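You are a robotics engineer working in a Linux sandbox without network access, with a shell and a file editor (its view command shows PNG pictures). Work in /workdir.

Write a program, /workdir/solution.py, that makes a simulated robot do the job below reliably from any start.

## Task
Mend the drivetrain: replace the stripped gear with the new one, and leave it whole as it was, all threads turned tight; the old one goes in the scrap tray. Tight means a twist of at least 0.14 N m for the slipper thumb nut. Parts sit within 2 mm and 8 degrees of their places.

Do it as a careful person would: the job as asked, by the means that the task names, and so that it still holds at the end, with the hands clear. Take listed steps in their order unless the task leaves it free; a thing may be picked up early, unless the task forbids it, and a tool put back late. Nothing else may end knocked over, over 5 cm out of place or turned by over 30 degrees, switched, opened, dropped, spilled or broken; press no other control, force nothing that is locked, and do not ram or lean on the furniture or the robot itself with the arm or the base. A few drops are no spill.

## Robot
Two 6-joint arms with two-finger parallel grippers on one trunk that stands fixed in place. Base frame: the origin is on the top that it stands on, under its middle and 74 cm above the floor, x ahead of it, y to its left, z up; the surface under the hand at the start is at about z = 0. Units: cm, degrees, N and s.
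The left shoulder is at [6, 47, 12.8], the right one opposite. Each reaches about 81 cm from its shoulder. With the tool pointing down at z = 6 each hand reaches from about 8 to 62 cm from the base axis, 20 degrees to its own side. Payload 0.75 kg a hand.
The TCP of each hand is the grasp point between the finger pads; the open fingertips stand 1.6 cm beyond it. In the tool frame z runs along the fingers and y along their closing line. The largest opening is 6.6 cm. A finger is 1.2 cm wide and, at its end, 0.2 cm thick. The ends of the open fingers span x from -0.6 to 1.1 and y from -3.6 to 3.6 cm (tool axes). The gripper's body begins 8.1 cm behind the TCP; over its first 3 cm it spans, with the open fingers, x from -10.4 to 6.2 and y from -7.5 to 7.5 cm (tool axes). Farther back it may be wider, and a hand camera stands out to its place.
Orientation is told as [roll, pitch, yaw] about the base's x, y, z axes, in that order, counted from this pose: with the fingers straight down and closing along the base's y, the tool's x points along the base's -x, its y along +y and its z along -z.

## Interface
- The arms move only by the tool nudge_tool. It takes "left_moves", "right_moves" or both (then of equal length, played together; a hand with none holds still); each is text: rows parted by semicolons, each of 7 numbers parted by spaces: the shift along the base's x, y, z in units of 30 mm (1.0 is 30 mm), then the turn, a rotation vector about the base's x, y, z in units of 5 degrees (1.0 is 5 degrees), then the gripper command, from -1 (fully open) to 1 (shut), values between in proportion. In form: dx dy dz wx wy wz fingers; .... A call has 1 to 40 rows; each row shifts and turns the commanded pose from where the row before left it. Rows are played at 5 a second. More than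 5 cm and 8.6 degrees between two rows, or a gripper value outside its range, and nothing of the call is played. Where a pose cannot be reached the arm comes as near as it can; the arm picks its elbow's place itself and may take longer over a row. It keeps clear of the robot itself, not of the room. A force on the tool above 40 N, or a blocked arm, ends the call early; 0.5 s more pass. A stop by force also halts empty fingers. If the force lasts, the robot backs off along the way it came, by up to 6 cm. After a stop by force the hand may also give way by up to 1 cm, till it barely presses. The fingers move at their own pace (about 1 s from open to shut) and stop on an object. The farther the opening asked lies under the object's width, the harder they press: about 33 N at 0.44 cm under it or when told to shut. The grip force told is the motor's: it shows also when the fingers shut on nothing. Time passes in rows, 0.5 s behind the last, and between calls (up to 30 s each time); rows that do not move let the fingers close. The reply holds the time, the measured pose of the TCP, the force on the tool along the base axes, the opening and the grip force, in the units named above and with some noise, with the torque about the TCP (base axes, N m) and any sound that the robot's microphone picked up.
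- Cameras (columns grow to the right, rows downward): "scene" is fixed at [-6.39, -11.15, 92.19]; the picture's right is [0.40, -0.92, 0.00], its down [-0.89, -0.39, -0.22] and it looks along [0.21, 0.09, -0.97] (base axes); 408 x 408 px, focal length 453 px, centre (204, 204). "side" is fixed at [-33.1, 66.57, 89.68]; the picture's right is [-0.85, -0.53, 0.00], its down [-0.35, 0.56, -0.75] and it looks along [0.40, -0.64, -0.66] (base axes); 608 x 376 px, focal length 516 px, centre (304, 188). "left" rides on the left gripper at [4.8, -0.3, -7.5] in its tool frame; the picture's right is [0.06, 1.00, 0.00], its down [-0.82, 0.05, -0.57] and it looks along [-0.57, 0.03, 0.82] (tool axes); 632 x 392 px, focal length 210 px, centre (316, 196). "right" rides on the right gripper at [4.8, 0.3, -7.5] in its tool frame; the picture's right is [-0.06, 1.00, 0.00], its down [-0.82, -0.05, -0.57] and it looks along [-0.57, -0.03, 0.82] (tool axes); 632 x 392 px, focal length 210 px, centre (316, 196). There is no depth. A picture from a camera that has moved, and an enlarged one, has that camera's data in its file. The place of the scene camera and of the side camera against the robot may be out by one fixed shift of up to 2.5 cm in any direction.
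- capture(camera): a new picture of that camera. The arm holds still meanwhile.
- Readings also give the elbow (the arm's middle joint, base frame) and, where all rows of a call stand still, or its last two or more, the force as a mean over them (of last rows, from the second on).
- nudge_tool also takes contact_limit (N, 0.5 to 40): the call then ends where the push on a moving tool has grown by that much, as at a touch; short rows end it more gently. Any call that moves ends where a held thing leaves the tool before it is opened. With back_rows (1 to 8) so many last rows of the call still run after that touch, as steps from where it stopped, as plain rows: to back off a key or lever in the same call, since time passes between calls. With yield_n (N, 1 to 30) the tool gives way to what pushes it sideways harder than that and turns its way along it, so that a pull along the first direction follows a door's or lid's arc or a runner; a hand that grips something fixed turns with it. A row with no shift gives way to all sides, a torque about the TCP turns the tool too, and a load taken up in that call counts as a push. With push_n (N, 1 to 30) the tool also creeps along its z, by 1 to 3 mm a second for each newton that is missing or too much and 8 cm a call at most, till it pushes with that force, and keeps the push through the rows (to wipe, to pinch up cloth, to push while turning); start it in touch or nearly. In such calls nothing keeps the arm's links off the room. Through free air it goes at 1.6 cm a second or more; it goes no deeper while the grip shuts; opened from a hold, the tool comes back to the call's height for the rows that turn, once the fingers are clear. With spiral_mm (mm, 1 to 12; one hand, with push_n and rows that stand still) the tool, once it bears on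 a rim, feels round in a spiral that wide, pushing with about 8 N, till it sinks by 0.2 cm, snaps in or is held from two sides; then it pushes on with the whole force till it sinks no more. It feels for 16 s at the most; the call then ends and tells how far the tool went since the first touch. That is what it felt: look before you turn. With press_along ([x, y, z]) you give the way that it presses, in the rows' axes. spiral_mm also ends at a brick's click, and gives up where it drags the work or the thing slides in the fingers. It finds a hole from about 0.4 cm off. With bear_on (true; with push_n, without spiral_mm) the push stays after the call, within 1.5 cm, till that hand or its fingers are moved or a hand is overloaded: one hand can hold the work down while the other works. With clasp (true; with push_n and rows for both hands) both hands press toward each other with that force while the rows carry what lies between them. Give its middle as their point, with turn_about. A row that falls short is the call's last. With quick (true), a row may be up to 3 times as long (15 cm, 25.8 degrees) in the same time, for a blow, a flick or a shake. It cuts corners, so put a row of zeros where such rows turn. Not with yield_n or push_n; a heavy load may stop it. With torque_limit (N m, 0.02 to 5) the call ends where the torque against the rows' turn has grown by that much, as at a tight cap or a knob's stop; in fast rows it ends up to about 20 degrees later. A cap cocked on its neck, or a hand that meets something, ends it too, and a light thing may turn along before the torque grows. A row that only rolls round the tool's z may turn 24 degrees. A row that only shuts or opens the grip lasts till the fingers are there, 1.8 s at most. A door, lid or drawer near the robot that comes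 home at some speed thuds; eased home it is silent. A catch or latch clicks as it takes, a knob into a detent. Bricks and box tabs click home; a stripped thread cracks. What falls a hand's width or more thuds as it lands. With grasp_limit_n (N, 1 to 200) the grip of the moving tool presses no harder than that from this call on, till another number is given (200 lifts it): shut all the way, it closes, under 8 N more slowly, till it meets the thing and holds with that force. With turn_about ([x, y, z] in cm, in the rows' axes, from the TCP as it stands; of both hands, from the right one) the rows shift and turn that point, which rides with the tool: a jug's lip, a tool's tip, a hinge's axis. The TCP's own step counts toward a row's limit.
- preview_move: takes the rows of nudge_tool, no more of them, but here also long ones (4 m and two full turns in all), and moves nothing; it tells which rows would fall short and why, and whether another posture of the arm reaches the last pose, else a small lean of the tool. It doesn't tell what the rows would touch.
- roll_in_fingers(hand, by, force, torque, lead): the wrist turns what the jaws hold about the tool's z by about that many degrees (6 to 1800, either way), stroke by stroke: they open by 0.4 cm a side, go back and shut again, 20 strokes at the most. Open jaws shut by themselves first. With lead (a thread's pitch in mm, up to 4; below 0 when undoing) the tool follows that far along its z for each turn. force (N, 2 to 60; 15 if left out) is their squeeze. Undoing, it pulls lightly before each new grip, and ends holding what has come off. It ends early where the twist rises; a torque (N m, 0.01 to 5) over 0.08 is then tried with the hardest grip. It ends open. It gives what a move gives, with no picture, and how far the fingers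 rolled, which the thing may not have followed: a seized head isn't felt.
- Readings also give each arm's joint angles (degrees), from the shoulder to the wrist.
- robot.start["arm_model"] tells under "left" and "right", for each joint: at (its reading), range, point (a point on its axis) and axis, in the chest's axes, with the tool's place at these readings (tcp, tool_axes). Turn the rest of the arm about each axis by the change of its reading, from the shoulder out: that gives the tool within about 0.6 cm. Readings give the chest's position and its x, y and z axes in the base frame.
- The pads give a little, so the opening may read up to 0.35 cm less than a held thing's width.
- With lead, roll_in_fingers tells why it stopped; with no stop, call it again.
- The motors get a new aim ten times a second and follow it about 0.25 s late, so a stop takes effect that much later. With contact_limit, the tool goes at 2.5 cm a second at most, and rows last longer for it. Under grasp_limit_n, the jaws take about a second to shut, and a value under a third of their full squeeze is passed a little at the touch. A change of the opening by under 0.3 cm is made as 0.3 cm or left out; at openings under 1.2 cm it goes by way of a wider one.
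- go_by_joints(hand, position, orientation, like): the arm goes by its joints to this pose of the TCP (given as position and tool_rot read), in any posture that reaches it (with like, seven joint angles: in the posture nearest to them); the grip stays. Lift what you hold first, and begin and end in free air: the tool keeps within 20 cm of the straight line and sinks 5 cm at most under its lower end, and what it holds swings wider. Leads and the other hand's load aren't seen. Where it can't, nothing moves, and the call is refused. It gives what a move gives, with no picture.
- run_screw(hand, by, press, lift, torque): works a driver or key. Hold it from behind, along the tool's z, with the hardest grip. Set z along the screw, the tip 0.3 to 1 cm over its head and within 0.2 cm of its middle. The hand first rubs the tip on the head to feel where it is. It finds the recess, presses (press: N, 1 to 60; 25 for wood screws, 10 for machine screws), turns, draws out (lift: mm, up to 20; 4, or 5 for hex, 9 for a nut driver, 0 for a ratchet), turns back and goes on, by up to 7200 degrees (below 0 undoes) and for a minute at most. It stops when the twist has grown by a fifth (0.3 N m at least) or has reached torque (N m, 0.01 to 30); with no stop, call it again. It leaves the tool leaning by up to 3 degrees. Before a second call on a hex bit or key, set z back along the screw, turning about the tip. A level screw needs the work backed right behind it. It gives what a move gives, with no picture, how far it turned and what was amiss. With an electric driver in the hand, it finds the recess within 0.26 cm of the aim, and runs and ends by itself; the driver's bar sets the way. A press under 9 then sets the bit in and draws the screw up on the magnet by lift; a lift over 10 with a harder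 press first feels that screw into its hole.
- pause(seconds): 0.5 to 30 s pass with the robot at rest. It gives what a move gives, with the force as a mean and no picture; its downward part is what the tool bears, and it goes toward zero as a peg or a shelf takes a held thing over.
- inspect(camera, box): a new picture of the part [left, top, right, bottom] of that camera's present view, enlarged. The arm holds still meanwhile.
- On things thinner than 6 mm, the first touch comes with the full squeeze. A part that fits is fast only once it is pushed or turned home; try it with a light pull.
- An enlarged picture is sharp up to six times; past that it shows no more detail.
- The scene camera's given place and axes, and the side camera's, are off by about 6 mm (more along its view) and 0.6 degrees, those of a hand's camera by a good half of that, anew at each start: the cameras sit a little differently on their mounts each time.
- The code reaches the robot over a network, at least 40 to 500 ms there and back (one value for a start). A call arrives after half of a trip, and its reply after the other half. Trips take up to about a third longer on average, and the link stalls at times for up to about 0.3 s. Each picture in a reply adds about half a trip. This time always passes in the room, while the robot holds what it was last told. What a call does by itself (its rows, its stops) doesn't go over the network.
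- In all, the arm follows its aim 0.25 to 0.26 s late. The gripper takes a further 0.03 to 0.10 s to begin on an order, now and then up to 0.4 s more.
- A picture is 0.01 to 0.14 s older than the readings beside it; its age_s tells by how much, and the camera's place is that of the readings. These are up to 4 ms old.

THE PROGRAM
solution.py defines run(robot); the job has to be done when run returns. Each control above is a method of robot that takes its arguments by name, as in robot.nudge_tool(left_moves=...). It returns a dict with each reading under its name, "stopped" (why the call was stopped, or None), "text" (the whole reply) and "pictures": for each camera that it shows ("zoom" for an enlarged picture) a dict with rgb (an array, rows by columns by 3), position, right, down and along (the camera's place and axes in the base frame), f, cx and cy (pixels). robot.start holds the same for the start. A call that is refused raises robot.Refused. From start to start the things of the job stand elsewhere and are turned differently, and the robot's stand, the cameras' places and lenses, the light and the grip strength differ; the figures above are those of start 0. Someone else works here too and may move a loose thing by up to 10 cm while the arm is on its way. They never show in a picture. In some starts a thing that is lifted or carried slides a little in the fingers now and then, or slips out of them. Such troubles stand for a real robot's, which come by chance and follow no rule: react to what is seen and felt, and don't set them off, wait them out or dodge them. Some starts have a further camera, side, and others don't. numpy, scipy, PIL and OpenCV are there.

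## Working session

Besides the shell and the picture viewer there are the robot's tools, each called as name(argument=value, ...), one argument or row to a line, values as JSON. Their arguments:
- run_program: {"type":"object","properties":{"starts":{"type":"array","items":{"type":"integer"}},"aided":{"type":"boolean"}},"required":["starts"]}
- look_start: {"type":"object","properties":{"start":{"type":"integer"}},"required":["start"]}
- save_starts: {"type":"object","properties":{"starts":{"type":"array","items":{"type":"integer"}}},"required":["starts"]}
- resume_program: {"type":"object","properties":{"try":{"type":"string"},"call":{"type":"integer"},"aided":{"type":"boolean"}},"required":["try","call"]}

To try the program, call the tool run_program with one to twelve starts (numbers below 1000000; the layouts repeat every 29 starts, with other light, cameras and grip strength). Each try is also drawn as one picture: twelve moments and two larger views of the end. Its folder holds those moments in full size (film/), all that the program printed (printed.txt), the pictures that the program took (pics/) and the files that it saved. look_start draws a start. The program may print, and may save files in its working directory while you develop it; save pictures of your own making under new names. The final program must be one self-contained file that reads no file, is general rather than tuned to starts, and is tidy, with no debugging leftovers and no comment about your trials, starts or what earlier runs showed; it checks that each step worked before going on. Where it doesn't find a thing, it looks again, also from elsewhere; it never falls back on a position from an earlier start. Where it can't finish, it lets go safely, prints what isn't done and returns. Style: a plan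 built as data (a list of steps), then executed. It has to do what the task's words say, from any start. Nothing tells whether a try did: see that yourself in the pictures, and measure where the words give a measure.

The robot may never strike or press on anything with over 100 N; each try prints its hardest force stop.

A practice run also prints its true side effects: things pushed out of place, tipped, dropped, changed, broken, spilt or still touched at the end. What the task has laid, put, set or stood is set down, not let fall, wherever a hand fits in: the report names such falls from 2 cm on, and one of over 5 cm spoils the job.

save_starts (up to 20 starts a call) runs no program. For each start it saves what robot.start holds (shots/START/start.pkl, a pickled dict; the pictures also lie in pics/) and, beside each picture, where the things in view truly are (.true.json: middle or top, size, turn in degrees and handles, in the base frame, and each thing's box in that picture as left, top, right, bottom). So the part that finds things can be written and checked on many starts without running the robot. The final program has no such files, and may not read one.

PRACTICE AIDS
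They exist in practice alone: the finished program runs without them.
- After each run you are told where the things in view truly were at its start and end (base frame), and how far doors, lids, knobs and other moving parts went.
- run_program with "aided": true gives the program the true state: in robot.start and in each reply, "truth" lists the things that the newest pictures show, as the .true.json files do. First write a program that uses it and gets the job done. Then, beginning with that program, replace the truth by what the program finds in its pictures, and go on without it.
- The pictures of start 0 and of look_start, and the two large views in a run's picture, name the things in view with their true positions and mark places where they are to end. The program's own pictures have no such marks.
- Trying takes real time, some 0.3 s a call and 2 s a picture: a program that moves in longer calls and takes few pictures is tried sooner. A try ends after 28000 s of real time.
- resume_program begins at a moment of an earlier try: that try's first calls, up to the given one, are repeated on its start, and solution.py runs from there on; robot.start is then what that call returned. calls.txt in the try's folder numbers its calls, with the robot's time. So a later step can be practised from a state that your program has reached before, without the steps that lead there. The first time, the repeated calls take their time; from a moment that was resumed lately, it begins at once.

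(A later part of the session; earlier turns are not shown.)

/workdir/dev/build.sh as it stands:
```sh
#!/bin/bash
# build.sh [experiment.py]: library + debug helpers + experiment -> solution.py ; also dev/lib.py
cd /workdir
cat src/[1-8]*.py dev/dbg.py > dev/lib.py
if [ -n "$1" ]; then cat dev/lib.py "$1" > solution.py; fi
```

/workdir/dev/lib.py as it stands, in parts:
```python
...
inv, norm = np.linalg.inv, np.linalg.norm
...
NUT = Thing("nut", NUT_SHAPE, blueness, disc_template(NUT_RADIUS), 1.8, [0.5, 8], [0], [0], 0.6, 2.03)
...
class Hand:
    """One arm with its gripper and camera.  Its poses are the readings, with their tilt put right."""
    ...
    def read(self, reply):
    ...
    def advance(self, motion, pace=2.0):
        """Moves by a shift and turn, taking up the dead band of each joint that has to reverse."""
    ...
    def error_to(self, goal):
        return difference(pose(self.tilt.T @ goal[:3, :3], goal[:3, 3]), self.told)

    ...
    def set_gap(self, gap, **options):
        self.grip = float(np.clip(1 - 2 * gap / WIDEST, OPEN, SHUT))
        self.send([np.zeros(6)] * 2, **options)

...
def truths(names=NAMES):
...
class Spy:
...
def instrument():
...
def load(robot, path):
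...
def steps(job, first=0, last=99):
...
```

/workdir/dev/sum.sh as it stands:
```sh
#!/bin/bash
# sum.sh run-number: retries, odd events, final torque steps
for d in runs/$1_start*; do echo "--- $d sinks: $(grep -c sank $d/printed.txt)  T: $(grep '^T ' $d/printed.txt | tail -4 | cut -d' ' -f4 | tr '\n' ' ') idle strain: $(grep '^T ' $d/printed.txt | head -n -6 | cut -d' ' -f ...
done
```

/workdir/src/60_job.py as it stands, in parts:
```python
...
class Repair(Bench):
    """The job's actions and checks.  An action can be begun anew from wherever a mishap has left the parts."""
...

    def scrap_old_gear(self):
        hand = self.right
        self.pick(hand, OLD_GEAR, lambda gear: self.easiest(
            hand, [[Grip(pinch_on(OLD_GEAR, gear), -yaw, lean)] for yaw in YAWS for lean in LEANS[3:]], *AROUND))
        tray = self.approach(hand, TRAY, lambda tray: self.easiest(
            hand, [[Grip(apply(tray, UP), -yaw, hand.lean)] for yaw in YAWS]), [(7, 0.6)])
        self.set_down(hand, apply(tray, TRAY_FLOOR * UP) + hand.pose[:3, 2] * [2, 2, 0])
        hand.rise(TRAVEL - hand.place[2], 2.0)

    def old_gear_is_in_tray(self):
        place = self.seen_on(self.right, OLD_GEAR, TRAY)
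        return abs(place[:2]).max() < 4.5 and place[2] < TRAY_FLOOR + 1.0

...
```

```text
....................................................................................................................................................................................................................................................................................................................................................................................................................................................................................................................................................................................................................................................................................................................................................................................................................................................................................................................................................................................................................................................................................................................................................................................................................................................................................................................................................................................................................................................................................................................................................................................................................................................................................................................................................................................................................................................................................................................................................................................................................................................................................................................................................................................................................................................................................................................................................................................................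...............................................................................................................................................................................................

start 1009: the program ran to its end; ended at 853 s after 603 calls; force stops 1, the hardest at 40 N; side effects: none; picture: runs/037_start1009/film.png
truly, at the start (base frame, cm): motor unit middle [19.8, -1.2, 4.5], turned -126.0 degrees; new gear middle [14.9, 21.3, 1.9], turned -86.0 degrees; slipper thumb nut middle [20.7, 0.1, 9.2], turned -126.0 degrees; stripped gear middle [20.7, 0.1, 8.0], turned -126.0 degrees; scrap top [16.2, -25.0, 0.4], turned -100.0 degrees; leaflet middle [43.7, -0.3, 13.3], turned -96.0 degrees; scrap tray middle [16.2, -25.0, 1.4], turned -100.0 degrees; spares board middle [12.4, 21.1, 1.0], turned -86.0 degrees; blue phase lead middle [40.4, 41.7, 1.0]; blue bullet plug middle [49.5, 39.5, 1.3], turned -90.0 degrees; orange phase lead middle [40.4, -45.9, 1.0]; orange bullet plug middle [49.6, -43.7, 1.3], turned -90.0 degrees; second lead board middle [42.8, -45.9, 0.4], turned -90.0 degrees; blue bullet plug middle [49.5, 43.9, 1.3], turned -90.0 degrees; first lead board middle [42.8, 46.2, 0.4], turned -90.0 degrees
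truly, at the end (base frame, cm): motor unit middle [19.7, -1.2, 4.5], turned -126.0 degrees; new gear middle [20.7, 0.1, 8.0], turned -66.0 degrees; slipper thumb nut middle [20.7, 0.1, 9.2], turned -81.0 degrees; stripped gear middle [16.1, -25.3, 0.9], turned 161.0 degrees; scrap top [16.2, -25.0, 0.4], turned -100.0 degrees; scrap tray middle [16.2, -25.0, 1.4], turned -100.0 degrees; spares board middle [12.3, 21.3, 1.0], turned -86.0 degrees; blue phase lead middle [40.4, 41.7, 1.0]; orange phase lead middle [40.4, -45.9, 1.0]; first lead board middle [42.8, 46.2, 0.4], turned -90.0 degrees; second lead board middle [42.8, -45.9, 0.4], turned -90.0 degrees; yellow phase lead middle [40.3, 50.7, 1.0]; blue bullet plug middle [49.5, 39.5, 1.3], turned -90.0 degrees; blue bullet plug middle [49.5, 43.9, 1.3], turned -90.0 degrees; orange bullet plug middle [49.6, -43.7, 1.3], turned -90.0 degrees; yellow bullet plug middle [49.5, 48.5, 1.3], turned -90.0 degrees
..........................................................................................................................................................................................................................................................................................................................................................................................................................................................................................................................................................................................................................................................................................................................................................................................................................................................................................................................................................................................................................................................................................................................................................................................................................................................................................................................................................................................................................................................................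.........................................................................................................................................................................................................................................................................................................................................................................................................................................................................................................................................................................................................................................................................................................................................................................................................................................................................................................................................................................................................................................................................................................................

start 1010: the program ran to its end; ended at 1021 s after 580 calls; force stops 0; side effects: none; picture: runs/037_start1010/film.png
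truly, at the start (base frame, cm): motor unit middle [19.3, 0.6, 4.5], turned -127.0 degrees; new gear middle [16.0, 19.3, 1.9], turned -89.0 degrees; slipper thumb nut middle [20.2, 1.8, 9.2], turned -127.0 degrees; stripped gear middle [20.2, 1.8, 8.0], turned -127.0 degrees; scrap top [12.3, -25.7, 0.4], turned -121.0 degrees; leaflet middle [44.3, 0.7, 13.3], turned -88.0 degrees; scrap tray middle [12.3, -25.7, 1.4], turned -121.0 degrees; spares board middle [13.5, 19.3, 1.0], turned -89.0 degrees; orange phase lead middle [40.3, -45.9, 1.0]; second lead board middle [42.8, -45.9, 0.4], turned -90.0 degrees; orange bullet plug middle [49.5, -43.7, 1.3], turned -90.0 degrees; orange bullet plug middle [49.5, -48.1, 1.3], turned -90.0 degrees; blue phase lead middle [40.4, 41.7, 1.0]
truly, at the end (base frame, cm): motor unit middle [19.3, 0.5, 4.5], turned -127.0 degrees; new gear middle [20.2, 1.7, 8.0], turned -68.0 degrees; slipper thumb nut middle [20.2, 1.7, 9.2], turned -130.0 degrees; stripped gear middle [12.1, -26.1, 0.9], turned 159.0 degrees; scrap top [12.1, -26.1, 0.4], turned -121.0 degrees; scrap tray middle [12.1, -26.1, 1.4], turned -121.0 degrees; spares board middle [13.5, 19.3, 1.0], turned -89.0 degrees; blue phase lead middle [40.4, 41.7, 1.0]; orange phase lead middle [40.3, -45.9, 1.0]; second lead board middle [42.8, -45.9, 0.4], turned -90.0 degrees; first lead board middle [42.8, 46.2, 0.4], turned -90.0 degrees; yellow phase lead middle [40.3, 50.7, 1.0]; orange bullet plug middle [49.5, -43.7, 1.3], turned -90.0 degrees; blue bullet plug middle [49.5, 43.9, 1.3], turned -90.0 degrees; orange bullet plug middle [49.5, -48.1, 1.3], turned -90.0 degrees; yellow bullet plug middle [49.5, 48.5, 1.3], turned -90.0 degrees
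................................................................................................................................................................................................................................................................................................................................................................................................................................................................................................................................................................................................................................................................................................................................................................................................................................................................................................................................................................................................................................................................................................................................................................................................................................................................................................................................................................................................................................................................................................................................................................................................................................................................................................................................................................................................................................................................................................................................................................................................................................................................................................................................................................................................................................................................................................................................................................................................................................................................................................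...................................................................................................

start 1011: the program ran to its end; ended at 697 s after 483 calls; force stops 0; side effects: none; picture: runs/037_start1011/film.png
truly, at the start (base frame, cm): motor unit middle [18.4, -6.2, 4.5], turned -154.0 degrees; new gear middle [17.1, 16.8, 1.9], turned -105.0 degrees; slipper thumb nut middle [19.8, -5.5, 9.2], turned -154.0 degrees; stripped gear middle [19.8, -5.5, 8.0], turned -154.0 degrees; scrap top [14.8, -24.2, 0.4], turned -111.0 degrees; leaflet middle [42.7, -2.9, 13.3], turned -100.0 degrees; spares board middle [14.6, 17.4, 1.0], turned -105.0 degrees; scrap tray middle [14.8, -24.2, 1.4], turned -111.0 degrees; orange phase lead middle [40.3, -45.9, 1.0]; second lead board middle [42.8, -45.9, 0.4], turned -90.0 degrees; orange bullet plug middle [49.5, -48.1, 1.3], turned -90.0 degrees
truly, at the end (base frame, cm): motor unit middle [18.4, -6.2, 4.5], turned -154.0 degrees; new gear middle [19.8, -5.5, 8.0], turned -93.0 degrees; slipper thumb nut middle [19.8, -5.5, 9.2], turned -146.0 degrees; stripped gear middle [14.5, -24.2, 0.9], turned 155.0 degrees; scrap top [14.8, -24.0, 0.4], turned -111.0 degrees; scrap tray middle [14.8, -24.0, 1.4], turned -111.0 degrees; spares board middle [14.6, 17.6, 1.0], turned -105.0 degrees; blue phase lead middle [40.4, 41.7, 1.0]; orange phase lead middle [40.3, -45.9, 1.0]; second lead board middle [42.8, -45.9, 0.4], turned -90.0 degrees; first lead board middle [42.8, 46.2, 0.4], turned -90.0 degrees; blue bullet plug middle [49.5, 39.5, 1.3], turned -90.0 degrees; orange bullet plug middle [49.5, -43.7, 1.3], turned -90.0 degrees; blue bullet plug middle [49.5, 43.9, 1.3], turned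 -90.0 degrees; orange bullet plug middle [49.5, -48.1, 1.3], turned -90.0 degrees; leaflet middle [42.7, -2.9, 13.3], turned -100.0 degrees
...................................................................................................................................................................................................................................................................................................................................................................................................................................................................................................................................................................................................................................................................................................................................................................................................................................................................................................................................................................................................................................................................................................................................................................................................................................................................................................................................................................................................................................................................................................................................................................................................................................................................................................................................................................................................................................................................................................................................................................................................................................................................................................................................................................................................................................................................................................................................................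................................................................................................................................................................................................................................................

start 1012: the program ran to its end; ended at 892 s after 546 calls; force stops 0; side effects: none; picture: runs/037_start1012/film.png
truly, at the start (base frame, cm): motor unit middle [20.7, -6.7, 4.5], turned -62.0 degrees; new gear middle [17.5, 11.7, 1.9], turned -94.0 degrees; slipper thumb nut middle [20.0, -5.3, 9.2], turned -62.0 degrees; stripped gear middle [20.0, -5.3, 8.0], turned -62.0 degrees; scrap top [16.8, -30.6, 0.4], turned -121.0 degrees; yellow phase lead middle [40.3, 45.7, 1.0]; first lead board middle [42.8, 41.2, 0.4], turned -90.0 degrees; yellow bullet plug middle [49.5, 47.9, 1.3], turned -90.0 degrees; yellow bullet plug middle [49.5, 43.5, 1.3], turned -90.0 degrees; blue phase lead middle [40.4, 36.7, 1.0]; blue bullet plug middle [49.5, 38.9, 1.3], turned -90.0 degrees; orange phase lead middle [40.3, -50.9, 1.0]; second lead board middle [42.8, -50.9, 0.4], turned -90.0 degrees; orange bullet plug middle [49.5, -48.7, 1.3], turned -90.0 degrees; blue bullet plug middle [49.5, 34.5, 1.3], turned -90.0 degrees; orange bullet plug middle [49.5, -53.1, 1.3], turned -90.0 degrees
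truly, at the end (base frame, cm): motor unit middle [20.7, -6.8, 4.5], turned -62.0 degrees; new gear middle [19.9, -5.3, 8.0], turned -62.0 degrees; slipper thumb nut middle [19.9, -5.3, 9.2], turned 38.0 degrees; stripped gear middle [15.8, -31.1, 0.9], turned 8.0 degrees; scrap top [16.7, -31.1, 0.4], turned -121.0 degrees; scrap tray middle [16.7, -31.1, 1.4], turned -121.0 degrees; blue phase lead middle [40.4, 36.7, 1.0]; yellow phase lead middle [40.3, 45.7, 1.0]; spares board middle [15.0, 11.9, 1.0], turned -94.0 degrees; first lead board middle [42.8, 41.2, 0.4], turned -90.0 degrees; orange phase lead middle [40.3, -50.9, 1.0]; blue bullet plug middle [49.5, 34.5, 1.3], turned -90.0 degrees; blue bullet plug middle [49.5, 38.9, 1.3], turned -90.0 degrees; second lead board middle [42.8, -50.9, 0.4], turned -90.0 degrees; yellow bullet plug middle [49.5, 43.5, 1.3], turned -90.0 degrees; leaflet middle [42.6, -5.3, 13.3], turned -89.0 degrees
.......................................................................................................................................................................................................................................................................................................................................................................................................................................................................................................................................................................................................................................................................................................................................................................................................................................................................................................................................................................................................................................................................................................................................................................................................................................................................................................................................................................................................................................................................................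............................................................................................................................................................................................................................................................................................................................................................................................................................................................................................................................................................................................................................................................................................................................................................................................................................................................................................................................................................................................................................................................................................................
```

```bash
cd /workdir; dev/sum.sh 037; python3 dev/s1.py 037 2>&1 | tail -20
```

```text
--- runs/037_start1001 sinks: 4  T: 0.03 0.09 0.24 0.30  idle strain: 0.00 nut z: 8.548 away: FFTF fails: 0
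--- runs/037_start1002 sinks: 7  T: 0.15 0.11 0.25 0.34  idle strain: 0.00 nut z: 8.521 away: FFFFFTF fails: 4
--- runs/037_start1003 sinks: 4  T: 0.04 0.11 0.18 0.33  idle strain: 0.00 nut z: 8.549 away: FFFTF fails: 1
  !! c223 stopped in row 1 (right hand): the force on the tool passed its limit at 42 N (the readings are from after the stop); the commanded pose is now the measured one
--- runs/037_start1004 sinks: 4  T: 0.09 0.18 0.24 0.28  idle strain: 0.00 nut z:  away: FFFTF fails: 1
--- runs/037_start1005 sinks: 5  T: 0.14 0.18 0.28 0.36  idle strain:  nut z: 8.505 away: FFTF fails: 4
--- runs/037_start1006 sinks: 4  T: 0.07 0.22 0.24 0.36  idle strain: 0.00 nut z: 8.508 away: FFFTF fails: 0
--- runs/037_start1007 sinks: 4  T: 0.06 0.19 0.30 0.41  idle strain:  nut z: 8.553 away: FFFFTF fails: 2
  LOAD NOT SEEN v040 stripped gear [-0.05 -0.03 -0.46] lean [-1.5  0.1] yaw -36.0 share 1.00 90 gap 4.86 
--- runs/037_start1008 sinks: 4  T: -0.01 0.09 0.24 0.34  idle strain: 0.00 nut z: 8.422 away: FFFFFTF fails: 1
--- runs/037_start1009 sinks: 4  T: 0.11 0.13 0.27 0.35  idle strain: 0.00 nut z: 8.541 away: FFFTF fails: 1
  !! c357 stopped in row 1 (right hand): the force on the tool passed its limit at 40 N (the readings are from after the stop); the commanded pose is now the measured one
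--- runs/037_start1010 sinks: 4  T: 0.08 0.17 0.23 0.35  idle strain: 0.00 nut z: 8.549 away: FFTF fails: 4
--- runs/037_start1011 sinks: 4  T: 0.11 0.20 0.25 0.30  idle strain: 0.00 nut z: 8.542 away: FFFTF fails: 1
--- runs/037_start1012 sinks: 4  T: 0.04 0.17 0.26 0.31  idle strain: 0.00 nut z: 8.556 away: FFFTF fails: 6
Trying to fit the new gear: the new gear has slipped from the fingers.
Traceback (most recent call last):
  File "/workdir/dev/s1.py", line 19, in <module>
    print(d[5:].ljust(12),'un',np.median(out['survey'],0),'ti',np.median(out['start_nut'],0),'mot',mot['unscrew_nut']-mot['survey'],mot['start_nut']-mot['fit_new_gear'],mot['tighten_nut']-mot['start_nut'])
                                                                                                   ~~~~~~~~~~~~~~~~~~^~~~~~~~~~~~~~
TypeError: unsupported operand type(s) for -: 'NoneType' and 'NoneType'
```

```bash
cd /workdir; grep -n -B28 -A40 'slipped' runs/037_start1012/printed.txt | cut -c1-200
```

```text
223-   go l [17.3 11.5 14.5] in 1.0 n 1  [ 0.17 -0.42 -0.15 -1.07  0.83 -0.07]
224-  see v043 l new gear [17.28 11.14  1.61] lean [0.4 0.2] yaw 25.0 share 0.99 115 tilt [2.6 1.8]
225-   go l [17.5 11.4  7.2] in 0.4 n 1  [-0.05 -0.1   0.21 -0.55 -0.16  0.07]
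226-  see v044 l new gear [17.29 11.03  1.52] lean [1.  0.1] yaw 25.8 share 0.97 113 tilt [2.6 1.9]
227-   go l [17.5 11.3  4.6] in 0.12 n 1  [ 0.   -0.07 -0.01 -0.08 -0.08  0.03]
228-  see v045 l new gear [17.28 10.99  1.49] lean [ 1.2 -0.3] yaw 24.8 share 1.00 116 tilt [2.6 1.9]
229-   go l [17.5 11.3  3.1] in 0.08 n 5  [-0.01  0.06 -0.05 -0.07 -0.21 -0.03]
230-  see v046 l new gear [17.29 10.95  1.46] lean [ 1.2 -0.6] yaw 25.5 share 0.98 114 tilt [2.6 1.9]
231-c216 t395 gap l [17.213 10.95   2.048] yaw 48.8 lean 20.2 J1 62.5 F [-4.  7.  1.] Mz 0.17 gap 4.88 
232-  grasp new gear [ 0.05 -0.06 -0.59] lean [ 0.4 -1.3] yaw -23.3 gap 4.88
233-c217 t397 rise 1.50 l [17.344 10.966  3.696] yaw 48.9 lean 21.5 J1 62.5 F [ 0.  1. -8.] Mz 0.17 gap 4.88 
234-  load v047 new gear [ 0.06  0.02 -0.59] lean [ 0.1 -1.5] yaw -23.8 share 0.87 101 gap 4.88 
235-  grip [19.4 -5.7  8.5] 81 21 ease 0.30
236-c219 t399 rise 9.72 l [17.474 10.586 13.346] yaw 48.9 lean 21.5 J1 62.6 F [ 1. -1. -6.] Mz 0.09 gap 4.88 
237-   go l [20.2 -0.4 14.5] in 1.0 n 1  [ 0.23 -0.07  0.6  -1.15  0.67  0.37]
238-  see v048 l motor unit [19.5  -6.19  0.41] lean [0. 0.] yaw -63.2 share 1.00 134 tilt [1.7 1.6]
239-  load v049 new gear [ 0.01  0.   -1.25] lean [-0.9  1.2] yaw -22.2 share 0.81 94 gap 4.88 
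240-   go l [19.6 -5.9 13.8] in 0.5 n 1  [-0.04 -0.01  0.16 -0.04  0.16 -0.48]
241-   go l [19.6 -5.9 12.5] in 0.12 n 1  [-0.03 -0.03  0.06 -0.21  0.29  0.19]
242-  load v050 new gear [ 0.04  0.02 -1.24] lean [-0.  -0.3] yaw -22.4 share 0.72 83 gap 4.88 
243-  see v051 l motor unit [19.5  -6.22  0.38] lean [-0.  0.] yaw -63.2 share 0.94 119 tilt [1.8 1.5]
244-   go l [19.6 -5.9 11.5] in 0.048 n 6 FAILED [-0.14 -0.02 -0.04 -0.01  0.37 -0.17]
245-  load v052 new gear [ 0.03  0.03 -1.26] lean [ 0.5 -0.1] yaw -21.9 share 0.73 85 gap 4.88 
246-  see v053 l motor unit [19.54 -6.24  0.39] lean [-0.  0.] yaw -63.2 share 0.93 137 tilt [1.8 1.5]
247-   go l [19.6 -5.9 11.5] in 0.048 n 6 FAILED [-0.01  0.07 -0.18  0.23  0.01 -0.09]
248-  load v054 new gear [ 0.03  0.01 -1.26] lean [-0.1  0.3] yaw -23.1 share 0.72 84 gap 4.88 
249-  see v055 l motor unit [19.52 -6.21  0.39] lean [0. 0.] yaw -63.2 share 0.94 134 tilt [1.8 1.5]
250-  !! c245 stopped in row 1 (left hand): the held thing left the tool; the commanded pose is now the measured one None []
251:Trying to fit the new gear: the new gear has slipped from the fingers.
252-c246 t430 gap l [19.663 -6.521 10.76 ] yaw 79.7 lean 20.5 J1 72.6 F [ 3. -8.  2.] Mz -0.04 gap 6.59 
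253-c247 t431 rise 2.74 l [19.816 -6.566 13.108] yaw 80.0 lean 20.2 J1 72.6 F [ 1. -4. -5.] Mz 0.02 gap 6.59 
254-   go l [21.4  4.  22. ] in 1.0 n 1  [ 0.06  0.37 -0.64 -0.7  -2.97  0.13]
255-  see v056 l motor unit [19.37 -5.87 -0.19] lean [-0.  0.] yaw -62.4 share 0.84 144 tilt [2.5 1.9]
256-  see v057 l motor unit [19.36 -5.85 -0.19] lean [0. 0.] yaw -62.3 share 0.83 143 tilt [2.6 1.9]
257-  see v058 l new gear [19.53 -6.05  8.35] lean [-3.6 -0.8] yaw 56.5 share 0.77 55 tilt [2.6 1.9]
258-  SEEN new gear on motor unit [0.252 0.056 8.547]
259-c252 t437 gap l [20.94   3.683 21.718] yaw -0.1 lean 23.0 J1 62.4 F [-7. 12. -7.] Mz 0.11 gap 6.59 
260-  grip [19.5 -6.   8.9] 93 20 ease -0.53
261-   go l [19.5 -5.6 14.5] in 1.0 n 1  [ 0.01 -0.1   0.04 -1.59  1.19  0.17]
262-  see v059 l new gear [19.63 -6.37  8.87] lean [-3.6 -2.1] yaw 57.0 share 0.96 111 tilt [2.9 1.3]
263-   go l [19.6 -6.  14.4] in 0.4 n 1  [ 0.02 -0.29  0.35 -0.55  0.17 -0.22]
264-  see v060 l new gear [19.62 -6.39  8.88] lean [-3.3 -2.4] yaw 55.9 share 0.99 115 tilt [2.9 1.3]
265-   go l [19.6 -6.  12. ] in 0.12 n 1  [ 0.06 -0.07 -0.12  0.07 -0.27  0.08]
266-  see v061 l new gear [19.61 -6.42  8.88] lean [-3.6 -2.4] yaw 56.1 share 0.93 108 tilt [2.9 1.3]
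267-   go l [19.6 -6.  10.5] in 0.08 n 6 FAILED [ 0.06 -0.21  0.28 -0.44 -0.1  -0.1 ]
268-  see v062 l new gear [19.58 -6.47  8.87] lean [-3.6 -2.5] yaw 55.2 share 0.95 110 tilt [2.9 1.3]
269-c266 t454 gap l [19.515 -6.154  8.992] yaw 92.6 lean 19.4 J1 74.2 F [ 1. -2.  4.] Mz 0.0 gap 4.88 
270-  grasp new gear [-0.32 -0.05 -0.13] lean [-2.3  3.7] yaw -37.4 gap 4.88
271-c267 t456 rise 1.50 l [19.742 -6.394 10.542] yaw 92.7 lean 15.6 J1 74.2 F [ 1. -3. -7.] Mz 0.03 gap 4.88 
272-  load v063 new gear [-0.29  0.01 -0.18] lean [-1.9  3.5] yaw -36.5 share 0.88 102 gap 4.88 
273-  grip [19.4 -5.8  8.3] 94 16 ease -0.41
274-c269 t458 rise 2.92 l [19.73  -6.518 13.503] yaw 92.5 lean 15.9 J1 74.2 F [ 1. -2. -6.] Mz 0.05 gap 4.88 
275-   go l [19.  -0.6 14.6] in 1.0 n 1  [ 0.27 -0.04 -0.47  0.25  0.03  0.16]
276-  see v064 l motor unit [19.45 -6.29  0.37] lean [-0.  0.] yaw -63.4 share 1.00 101 tilt [1.9 1.4]
277-  load v065 new gear [-0.29  0.   -0.18] lean [-2.   1.8] yaw -35.9 share 0.88 102 gap 4.88 
278-   go l [19.5 -5.7 12.7] in 0.5 n 1  [-0.04 -0.03  0.17  0.28  0.08 -0.41]
279-   go l [19.5 -5.7 11.4] in 0.12 n 1  [-0.01 -0.09  0.01 -0.22  0.05  0.09]
280-  load v066 new gear [-0.3   0.01 -0.2 ] lean [-0.4  0.8] yaw -35.7 share 0.82 95 gap 4.88 
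281-  see v067 l motor unit [19.5  -6.25  0.37] lean [0. 0.] yaw -63.3 share 0.98 120 tilt [1.8 1.2]
282-   go l [19.5 -5.7 10.5] in 0.048 n 6 FAILED [-0.05  0.02  0.06 -0.07 -0.16 -0.23]
283-  load v068 new gear [-0.27  0.01 -0.19] lean [ 0.2 -1.8] yaw -36.3 share 0.87 101 gap 4.88 
284-  see v069 l motor unit [19.5  -6.27  0.34] lean [0. 0.] yaw -63.3 share 0.98 122 tilt [1.8 1.3]
285-   go l [19.5 -5.7 10.4] in 0.048 n 6 FAILED [-0.03  0.05  0.05 -0.14 -0.17 -0.29]
286-  load v070 new gear [-0.28  0.01 -0.19] lean [0.2 0. ] yaw -36.8 share 0.84 98 gap 4.88 
287-  see v071 l motor unit [19.49 -6.27  0.35] lean [0. 0.] yaw -63.3 share 0.99 137 tilt [1.9 1.3]
288-   go l [19.5 -5.7 10.4] in 0.048 n 2  [-0.03 -0.02  0.08  0.05 -0.06  0.19]
289-  load v072 new gear [-0.28  0.01 -0.19] lean [ 0.2 -0.1] yaw -36.5 share 0.89 103 gap 4.88 
290-  see v073 l motor unit [19.5  -6.26  0.36] lean [-0.  0.] yaw -63.3 share 0.98 128 tilt [1.9 1.3]
291-   go l [19.5 -5.7 10.5] in 0.048 n 6 FAILED [ 0.06  0.07 -0.1   0.   -0.38  0.22]
```

```bash
cd /workdir; grep -n -E 'see .*motor|=====|COMES|stroke' runs/037_start1008/printed.txt | cut -c1-140 | awk 'NR%1==0' | sed 's/lean.*yaw/yaw/; s/share.*//' | head -120
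```

```text
5:===== seat_cameras c8 t9 
7:  see v001 r motor unit [19.09 -1.24 -0.2 ] yaw -130.3 
10:===== survey c14 t16 
13:  stroke (20, -90, 30)
15:  see v004 r motor unit [19.1  -1.06 -0.04] yaw -129.5 
17:  see v005 r motor unit [19.09 -1.03 -0.05] yaw -129.5 
24:  see v006 r motor unit [19.08 -1.02 -0.03] yaw -129.3 
31:  see v007 r motor unit [19.11 -1.07 -0.05] yaw -129.3 
38:  see v008 r motor unit [19.07 -1.04 -0.05] yaw -129.3 
45:  see v009 r motor unit [19.09 -1.02 -0.04] yaw -129.3 
52:  see v010 r motor unit [19.06 -1.04 -0.05] yaw -129.3 
59:  see v011 r motor unit [19.1  -1.05 -0.05] yaw -129.3 
66:  see v012 r motor unit [19.09 -1.03 -0.07] yaw -129.3 
73:  see v013 r motor unit [19.07 -1.06 -0.05] yaw -129.3 
80:  see v014 r motor unit [19.08 -1.05 -0.06] yaw -129.3 
87:  see v015 r motor unit [19.06 -1.07 -0.03] yaw -129.3 
94:  see v016 r motor unit [19.11 -1.01 -0.06] yaw -129.3 
101:  see v017 r motor unit [19.07 -1.04 -0.06] yaw -129.3 
108:  see v018 r motor unit [19.1  -1.08 -0.06] yaw -129.3 
115:  see v019 r motor unit [19.1  -1.05 -0.07] yaw -129.3 
122:  see v020 r motor unit [19.08 -1.04 -0.06] yaw -129.3 
131:  COMES AWAY False undone 5.32
133:  see v021 r motor unit [19.09 -1.07 -0.08] yaw -129.3 
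142:  COMES AWAY False undone 5.65
144:  see v022 r motor unit [19.13 -1.06 -0.05] yaw -129.4 
153:  COMES AWAY False undone 5.99
155:  see v023 r motor unit [19.12 -1.05 -0.05] yaw -129.4 
164:  COMES AWAY False undone 6.32
166:  see v024 r motor unit [20.18 -0.86 -0.07] yaw -119.6 
175:  COMES AWAY False undone 6.65
177:  see v025 r motor unit [20.19 -0.78 -0.02] yaw -119.4 
179:  stroke (20, -90, 30)
182:  see v026 r motor unit [20.24 -0.94 -0.06] yaw -119.6 
184:  see v027 r motor unit [20.22 -0.91 -0.06] yaw -119.5 
192:  COMES AWAY True undone 6.98
194:===== unscrew_nut c170 t300 
195:  stroke (20, -90, 30)
216:===== set_nut_aside c191 t320 
221:  see v032 r motor unit [20.4  -0.87 -0.08] yaw -119.7 
223:  see v033 r motor unit [20.42 -0.85 -0.11] yaw -119.5 
225:  see v034 r motor unit [20.42 -0.85 -0.08] yaw -119.4 
230:===== lift_old_gear c205 t338 
258:===== scrap_old_gear c232 t361 
261:  see v043 l motor unit [20.65 -0.84  0.43] yaw -122.6 
280:  see v051 l motor unit [20.58 -1.15  0.33] yaw -122.2 
285:  see v054 l motor unit [20.48 -0.99  0.34] yaw -122.1 
288:  see v056 l motor unit [20.48 -0.96  0.37] yaw -122.1 
291:  see v058 l motor unit [20.48 -0.96  0.38] yaw -122.1 
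294:  see v060 l motor unit [20.47 -0.99  0.39] yaw -122.1 
297:  see v062 l motor unit [20.45 -0.96  0.35] yaw -122.1 
313:  see v064 l motor unit [20.47 -0.96  0.37] yaw -122.2 
316:===== fit_new_gear c301 t417 
319:  stroke (20, -90, 25)
333:  stroke (20, -90, 20)
336:  see v071 r motor unit [20.37 -1.01 -0.26] yaw -120.1 
340:  see v074 r motor unit [20.36 -0.99 -0.28] yaw -119.8 
343:  see v076 r motor unit [20.4  -0.99 -0.27] yaw -119.8 
346:  see v078 r motor unit [20.4  -0.99 -0.26] yaw -119.8 
349:  see v080 r motor unit [20.41 -1.02 -0.26] yaw -119.8 
352:  see v082 r motor unit [20.35 -1.   -0.27] yaw -119.8 
365:  COMES AWAY False undone 5.95
366:  see v083 r motor unit [20.28 -0.92 -0.03] yaw -119.4 
369:===== start_nut c359 t471 
371:  see v085 r motor unit [20.39 -0.99 -0.25] yaw -119.9 
381:  see v086 r motor unit [20.36 -1.04 -0.29] yaw -119.8 
391:  see v087 r motor unit [20.36 -1.04 -0.3 ] yaw -119.8 
401:  see v088 r motor unit [20.37 -1.02 -0.28] yaw -119.8 
411:  see v089 r motor unit [20.37 -1.02 -0.29] yaw -119.8 
421:  see v090 r motor unit [20.35 -1.04 -0.3 ] yaw -119.8 
431:  see v091 r motor unit [20.4  -1.01 -0.28] yaw -119.8 
441:  see v092 r motor unit [20.36 -1.02 -0.28] yaw -119.8 
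451:  see v093 r motor unit [20.38 -1.05 -0.3 ] yaw -119.8 
461:  see v094 r motor unit [20.38 -1.04 -0.29] yaw -119.7 
471:  see v095 r motor unit [20.36 -1.07 -0.29] yaw -119.8 
481:  see v096 r motor unit [20.36 -1.03 -0.31] yaw -119.8 
491:  see v097 r motor unit [20.38 -1.05 -0.31] yaw -119.8 
501:  see v098 r motor unit [20.36 -1.02 -0.29] yaw -119.8 
511:  see v099 r motor unit [20.38 -1.04 -0.29] yaw -119.8 
520:  see v100 r motor unit [20.38 -1.07 -0.29] yaw -119.8 
530:  see v101 r motor unit [20.38 -1.06 -0.28] yaw -119.8 
540:  see v102 r motor unit [20.36 -1.07 -0.29] yaw -119.8 
550:  see v103 r motor unit [20.39 -1.07 -0.3 ] yaw -119.8 
584:  see v104 r motor unit [20.25 -0.93  0.01] yaw -119.6 
587:===== tighten_nut c547 t753 
589:===== clear_hands c549 t757 
```

```bash
cd /workdir; sed -n 144,194p runs/037_start1008/printed.txt | cut -c1-170
```

```text
  see v022 r motor unit [19.13 -1.06 -0.05] lean [-0.  0.] yaw -129.4 share 1.00 154 tilt [0.1 3. ]
   go r [19.1 -1.4 10.6] in 0.15 n 1  [-0.    0.08 -0.11 -0.09  0.12 -0.  ]
c134 t240 gap r [19.1   -1.14   9.698] yaw -89.7 lean 20.2 J1 72.6 F [ 2.  6. -0.] Mz 0.01 gap 2.11 
  grasp nut [-0.08  0.03 -0.79] lean [0. 0.] yaw -39.7 gap 2.11
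c135 t244 twist 120 r [19.397 -0.978  9.563] yaw 29.6 lean 20.2 J1 68.8 F [ -6. -19.   1.] Mz -0.05 gap 2.13 
c136 t245 gap r [19.397 -0.982  9.563] yaw 29.8 lean 20.2 J1 68.9 F [ -7. -19.   1.] Mz -0.05 gap 2.18 
  !! c137 stopped in row 9 (right hand): the held thing left the tool; the commanded pose is now the measured one None []
c137 t248 rise 2.00 r [19.389 -0.725 11.331] yaw 29.6 lean 20.2 J1 68.9 F [-2. -8. -2.] Mz -0.07 gap 0.0 
c138 t249 gap r [19.378 -0.736 11.402] yaw 29.6 lean 22.3 J1 68.9 F [ -6. -14.  -3.] Mz -0.05 gap 4.0 
  COMES AWAY False undone 5.99
c139 t253 twist -120 r [19.29  -0.872 11.45 ] yaw -90.1 lean 19.0 J1 72.9 F [ 5. 14.  0.] Mz -0.02 gap 4.0 
  see v023 r motor unit [19.12 -1.05 -0.05] lean [-0.  0.] yaw -129.4 share 1.00 154 tilt [0.1 3. ]
   go r [19.1 -1.4 10.6] in 0.15 n 2  [-0.03 -0.02  0.02 -0.32 -0.3  -0.14]
c143 t257 gap r [19.087 -1.145  9.326] yaw -89.8 lean 19.9 J1 72.3 F [-1. -0.  2.] Mz 0.06 gap 1.98 
  grasp nut [-0.1   0.03 -0.4 ] lean [0. 0.] yaw -39.6 gap 1.98
c144 t261 twist 120 r [19.284 -1.457  9.186] yaw 28.7 lean 19.9 J1 69.1 F [ -9. -28.   0.] Mz -0.17 gap 1.74 
c145 t262 gap r [19.294 -1.449  9.187] yaw 29.0 lean 19.9 J1 69.1 F [-10. -29.  -0.] Mz -0.19 gap 1.79 
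  !! c146 stopped in row 10 (right hand): the held thing left the tool; the commanded pose is now the measured one None []
c146 t265 rise 2.00 r [19.391 -0.877 11.15 ] yaw 29.5 lean 19.9 J1 69.2 F [-3. -8. -3.] Mz -0.03 gap 0.0 
c147 t266 gap r [19.4   -0.899 11.22 ] yaw 29.6 lean 22.0 J1 69.2 F [ -5. -16.  -4.] Mz -0.03 gap 4.0 
  COMES AWAY False undone 6.32
c148 t270 twist -120 r [19.349 -0.955 11.139] yaw -90.2 lean 18.8 J1 72.3 F [ 4. 14. -0.] Mz -0.04 gap 4.0 
  see v024 r motor unit [20.18 -0.86 -0.07] lean [-0.  0.] yaw -119.6 share 1.00 183 tilt [0. 3.]
   go r [20.2 -1.2 10.6] in 0.15 n 1  [-0.05  0.11 -0.06 -0.1   0.01  0.16]
c151 t273 gap r [20.183 -0.922  9.567] yaw -90.2 lean 20.1 J1 71.3 F [-2. -4.  5.] Mz -0.05 gap 2.11 
  grasp nut [-0.06 -0.01 -0.63] lean [-0.  0.] yaw -29.4 gap 2.11
  !! c152 stopped in row 17 (right hand): the held thing left the tool; the commanded pose is now the measured one None []
c152 t278 twist 120 r [18.675 -0.67  10.118] yaw 31.3 lean 20.1 J1 69.8 F [-0. -2.  0.] Mz 0.04 gap 0.0 
  !! c153 stopped in row 1 (right hand): the held thing left the tool; the commanded pose is now the measured one None []
c153 t279 gap r [18.724 -0.689 10.118] yaw 31.2 lean 20.1 J1 69.7 F [-1. -1. -1.] Mz 0.01 gap 0.0 
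c154 t280 gap r [18.552 -0.65  10.129] yaw 31.3 lean 23.2 J1 69.9 F [-3. -4. -1.] Mz -0.05 gap 4.0 
  COMES AWAY False undone 6.65
c155 t284 twist -121 r [18.626 -0.781 10.917] yaw -90.6 lean 20.1 J1 73.8 F [ 4. 14.  1.] Mz -0.02 gap 4.0 
  see v025 r motor unit [20.19 -0.78 -0.02] lean [-0.  0.] yaw -119.4 share 1.00 187 tilt [0.  3.2]
c157 t285 gap r [18.624 -0.812 10.907] yaw -90.5 lean 20.1 J1 73.8 F [ 3. 12.  0.] Mz -0.01 gap 4.0 
  stroke (20, -90, 30)
c158 t286 rise 2.59 r [18.602 -0.833 13.127] yaw -90.4 lean 20.0 J1 73.8 F [ 0.  2. -6.] Mz 0.04 gap 4.0 
   go r [20.2 -1.2 14.5] in 1.0 n 1  [-0.18  0.16 -0.09 -0.19 -0.07  0.49]
  see v026 r motor unit [20.24 -0.94 -0.06] lean [-0. -0.] yaw -119.6 share 1.00 180 tilt [0.1 3.1]
   go r [20.2 -1.3 12.4] in 0.15 n 2  [-0.09 -0.07  0.1   0.08  0.3  -0.1 ]
  see v027 r motor unit [20.22 -0.91 -0.06] lean [-0.  0.] yaw -119.5 share 1.00 166 tilt [0.1 3. ]
   go r [20.2 -1.3 10.6] in 0.15 n 1  [-0.05 -0.08 -0.1   0.29 -0.11  0.23]
c165 t292 gap r [20.231 -0.907  9.495] yaw -89.7 lean 19.8 J1 71.0 F [ 0. -1.  5.] Mz 0.02 gap 2.11 
  grasp nut [ 0.01 -0.01 -0.56] lean [-0.  0.] yaw -29.8 gap 2.11
c166 t296 twist 120 r [20.211 -1.009  9.326] yaw 29.6 lean 19.8 J1 68.2 F [-11. -24.   0.] Mz -0.02 gap 1.98 
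c167 t297 gap r [20.343 -0.944  9.284] yaw 29.9 lean 19.8 J1 68.2 F [-2. -8.  3.] Mz 0.04 gap 2.03 
c168 t300 rise 2.00 r [20.578 -0.639 11.379] yaw 29.5 lean 19.8 J1 68.0 F [-2. -4. -5.] Mz -0.08 gap 2.0 
c169 t300 gap r [20.579 -0.597 11.518] yaw 29.6 lean 19.8 J1 68.0 F [-2. -5. -5.] Mz -0.06 gap 1.98 
  COMES AWAY True undone 6.98
  load v028 nut [-0.02 -0.02 -0.44] lean [-1.  2.] yaw -29.9 share 1.00 64 gap 1.98 
===== unscrew_nut c170 t300 
```

```bash
cd /workdir; cat > dev/sl.py <<'E'
import glob,re,sys
import numpy as np
for f in sorted(sum([glob.glob('runs/%s_start*/printed.txt'%n) for n in sys.argv[1:]],[])):
    last=None; out=[]
    for i,l in enumerate(open(f)):
        m=re.match(r'  (grasp|load v\d+) (nut|new gear|stripped gear) \[(.*?)\]',l)
        if m:
            p=np.array(m[3].split(),float)
            if m[1]!='grasp' and last is not None and np.linalg.norm(p-last)>0.3: out.append('%d:%s %s%s'%(i,m[2],'(first) ' if first else '',(p-last).round(2)))
            last=p; first=m[1]=='grasp'
    if out: print(f[5:-12], out)
E
python3 dev/sl.py 033 034 035 036 037
```

```text
033_start12 ['203:stripped gear [-0.05  0.02 -0.93]']
033_start6 ['203:stripped gear [-0.03  0.   -0.49]']
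033_start7 ['156:nut (first) [-0.48 -0.09 -0.41]']
033_start8 ['231:nut (first) [ 0.01 -0.07 -0.41]', '317:new gear [ 0.03  0.04 -0.54]', '396:nut [-0.11  0.05 -0.83]', '420:nut (first) [-0.2  -0.04 -0.83]', '444:nut (first) [-0.22 -0.05 -0.82]', '468:nut (first) [-0.21 -0.06 -0.78]']
034_start13 ['219:stripped gear [-0.03 -0.03 -0.54]', '258:new gear (first) [-0.05 -0.32  0.05]']
034_start7 ['171:nut (first) [-0.46 -0.08  0.01]']
034_start8 ['321:new gear [-0.03  0.03 -0.4 ]', '373:nut [ 0.08 -0.01 -0.73]']
035_start18 ['170:nut (first) [-0.13  0.04  0.38]']
035_start20 ['299:nut [ 0.05  0.   -0.4 ]']
035_start4 ['173:nut (first) [ 0.09 -0.05 -0.82]']
035_start9 ['176:nut (first) [-1.12 -0.08 -0.19]']
036_start20 ['292:nut [ 0.07  0.02 -0.37]']
036_start28 ['242:new gear (first) [ 0.05 -0.15 -0.53]']
037_start1002 ['211:nut [-0.05 -0.02 -0.5 ]', '245:stripped gear [ 0.04 -0.02 -0.44]']
037_start1009 ['189:nut [-0.04  0.01 -0.62]']
037_start1012 ['238:new gear [-0.05 -0.02 -0.66]', '329:nut [ 0.33 -0.02 -0.42]']
```

```bash
cd /workdir; python3 - <<'E'
p='src/60_job.py'; s=open(p).read()
s=s.replace("""    def scrap_old_gear(self):
        hand = self.right
""","""    def scrap_old_gear(self):
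        hand = self.right
        if not hand.load and self.old_gear_is_in_tray():
            return
""")
open(p,'w').write(s)
E
cat > dev/e2.py <<'E'
def run(robot):
    instrument(); VERBOSE[0] = 2
    rng = np.random.default_rng(int(np.asarray(robot.start['pictures']['scene']['rgb'], float).sum()))
    todo = {'stripped gear': 1, 'new gear': 1, 'nut': 1}
    job = Repair(Spy(robot)); old_go = Hand.go
    def go(h, goal, *a, **k):
        e = h.error_to(goal)
        if h.load and norm(e[:2]) > 8 and todo[h.load.thing.name] and (h.load.thing is not NUT or job.gear_moved):
            todo[h.load.thing.name] -= 1
            h.advance(e * rng.uniform(0.0, 0.9), 2.5)
            print('DROP', h.load.thing.name, h.place)
            h.set_gap(h.gap + 1.0); h.set_gap(0); h.robot.capture(camera='scene'); print('DROPPED', truths())
        return old_go(h, goal, *a, **k)
    Hand.go = go
    steps(job)
E
dev/build.sh dev/e2.py
```

```text
(no output)
```

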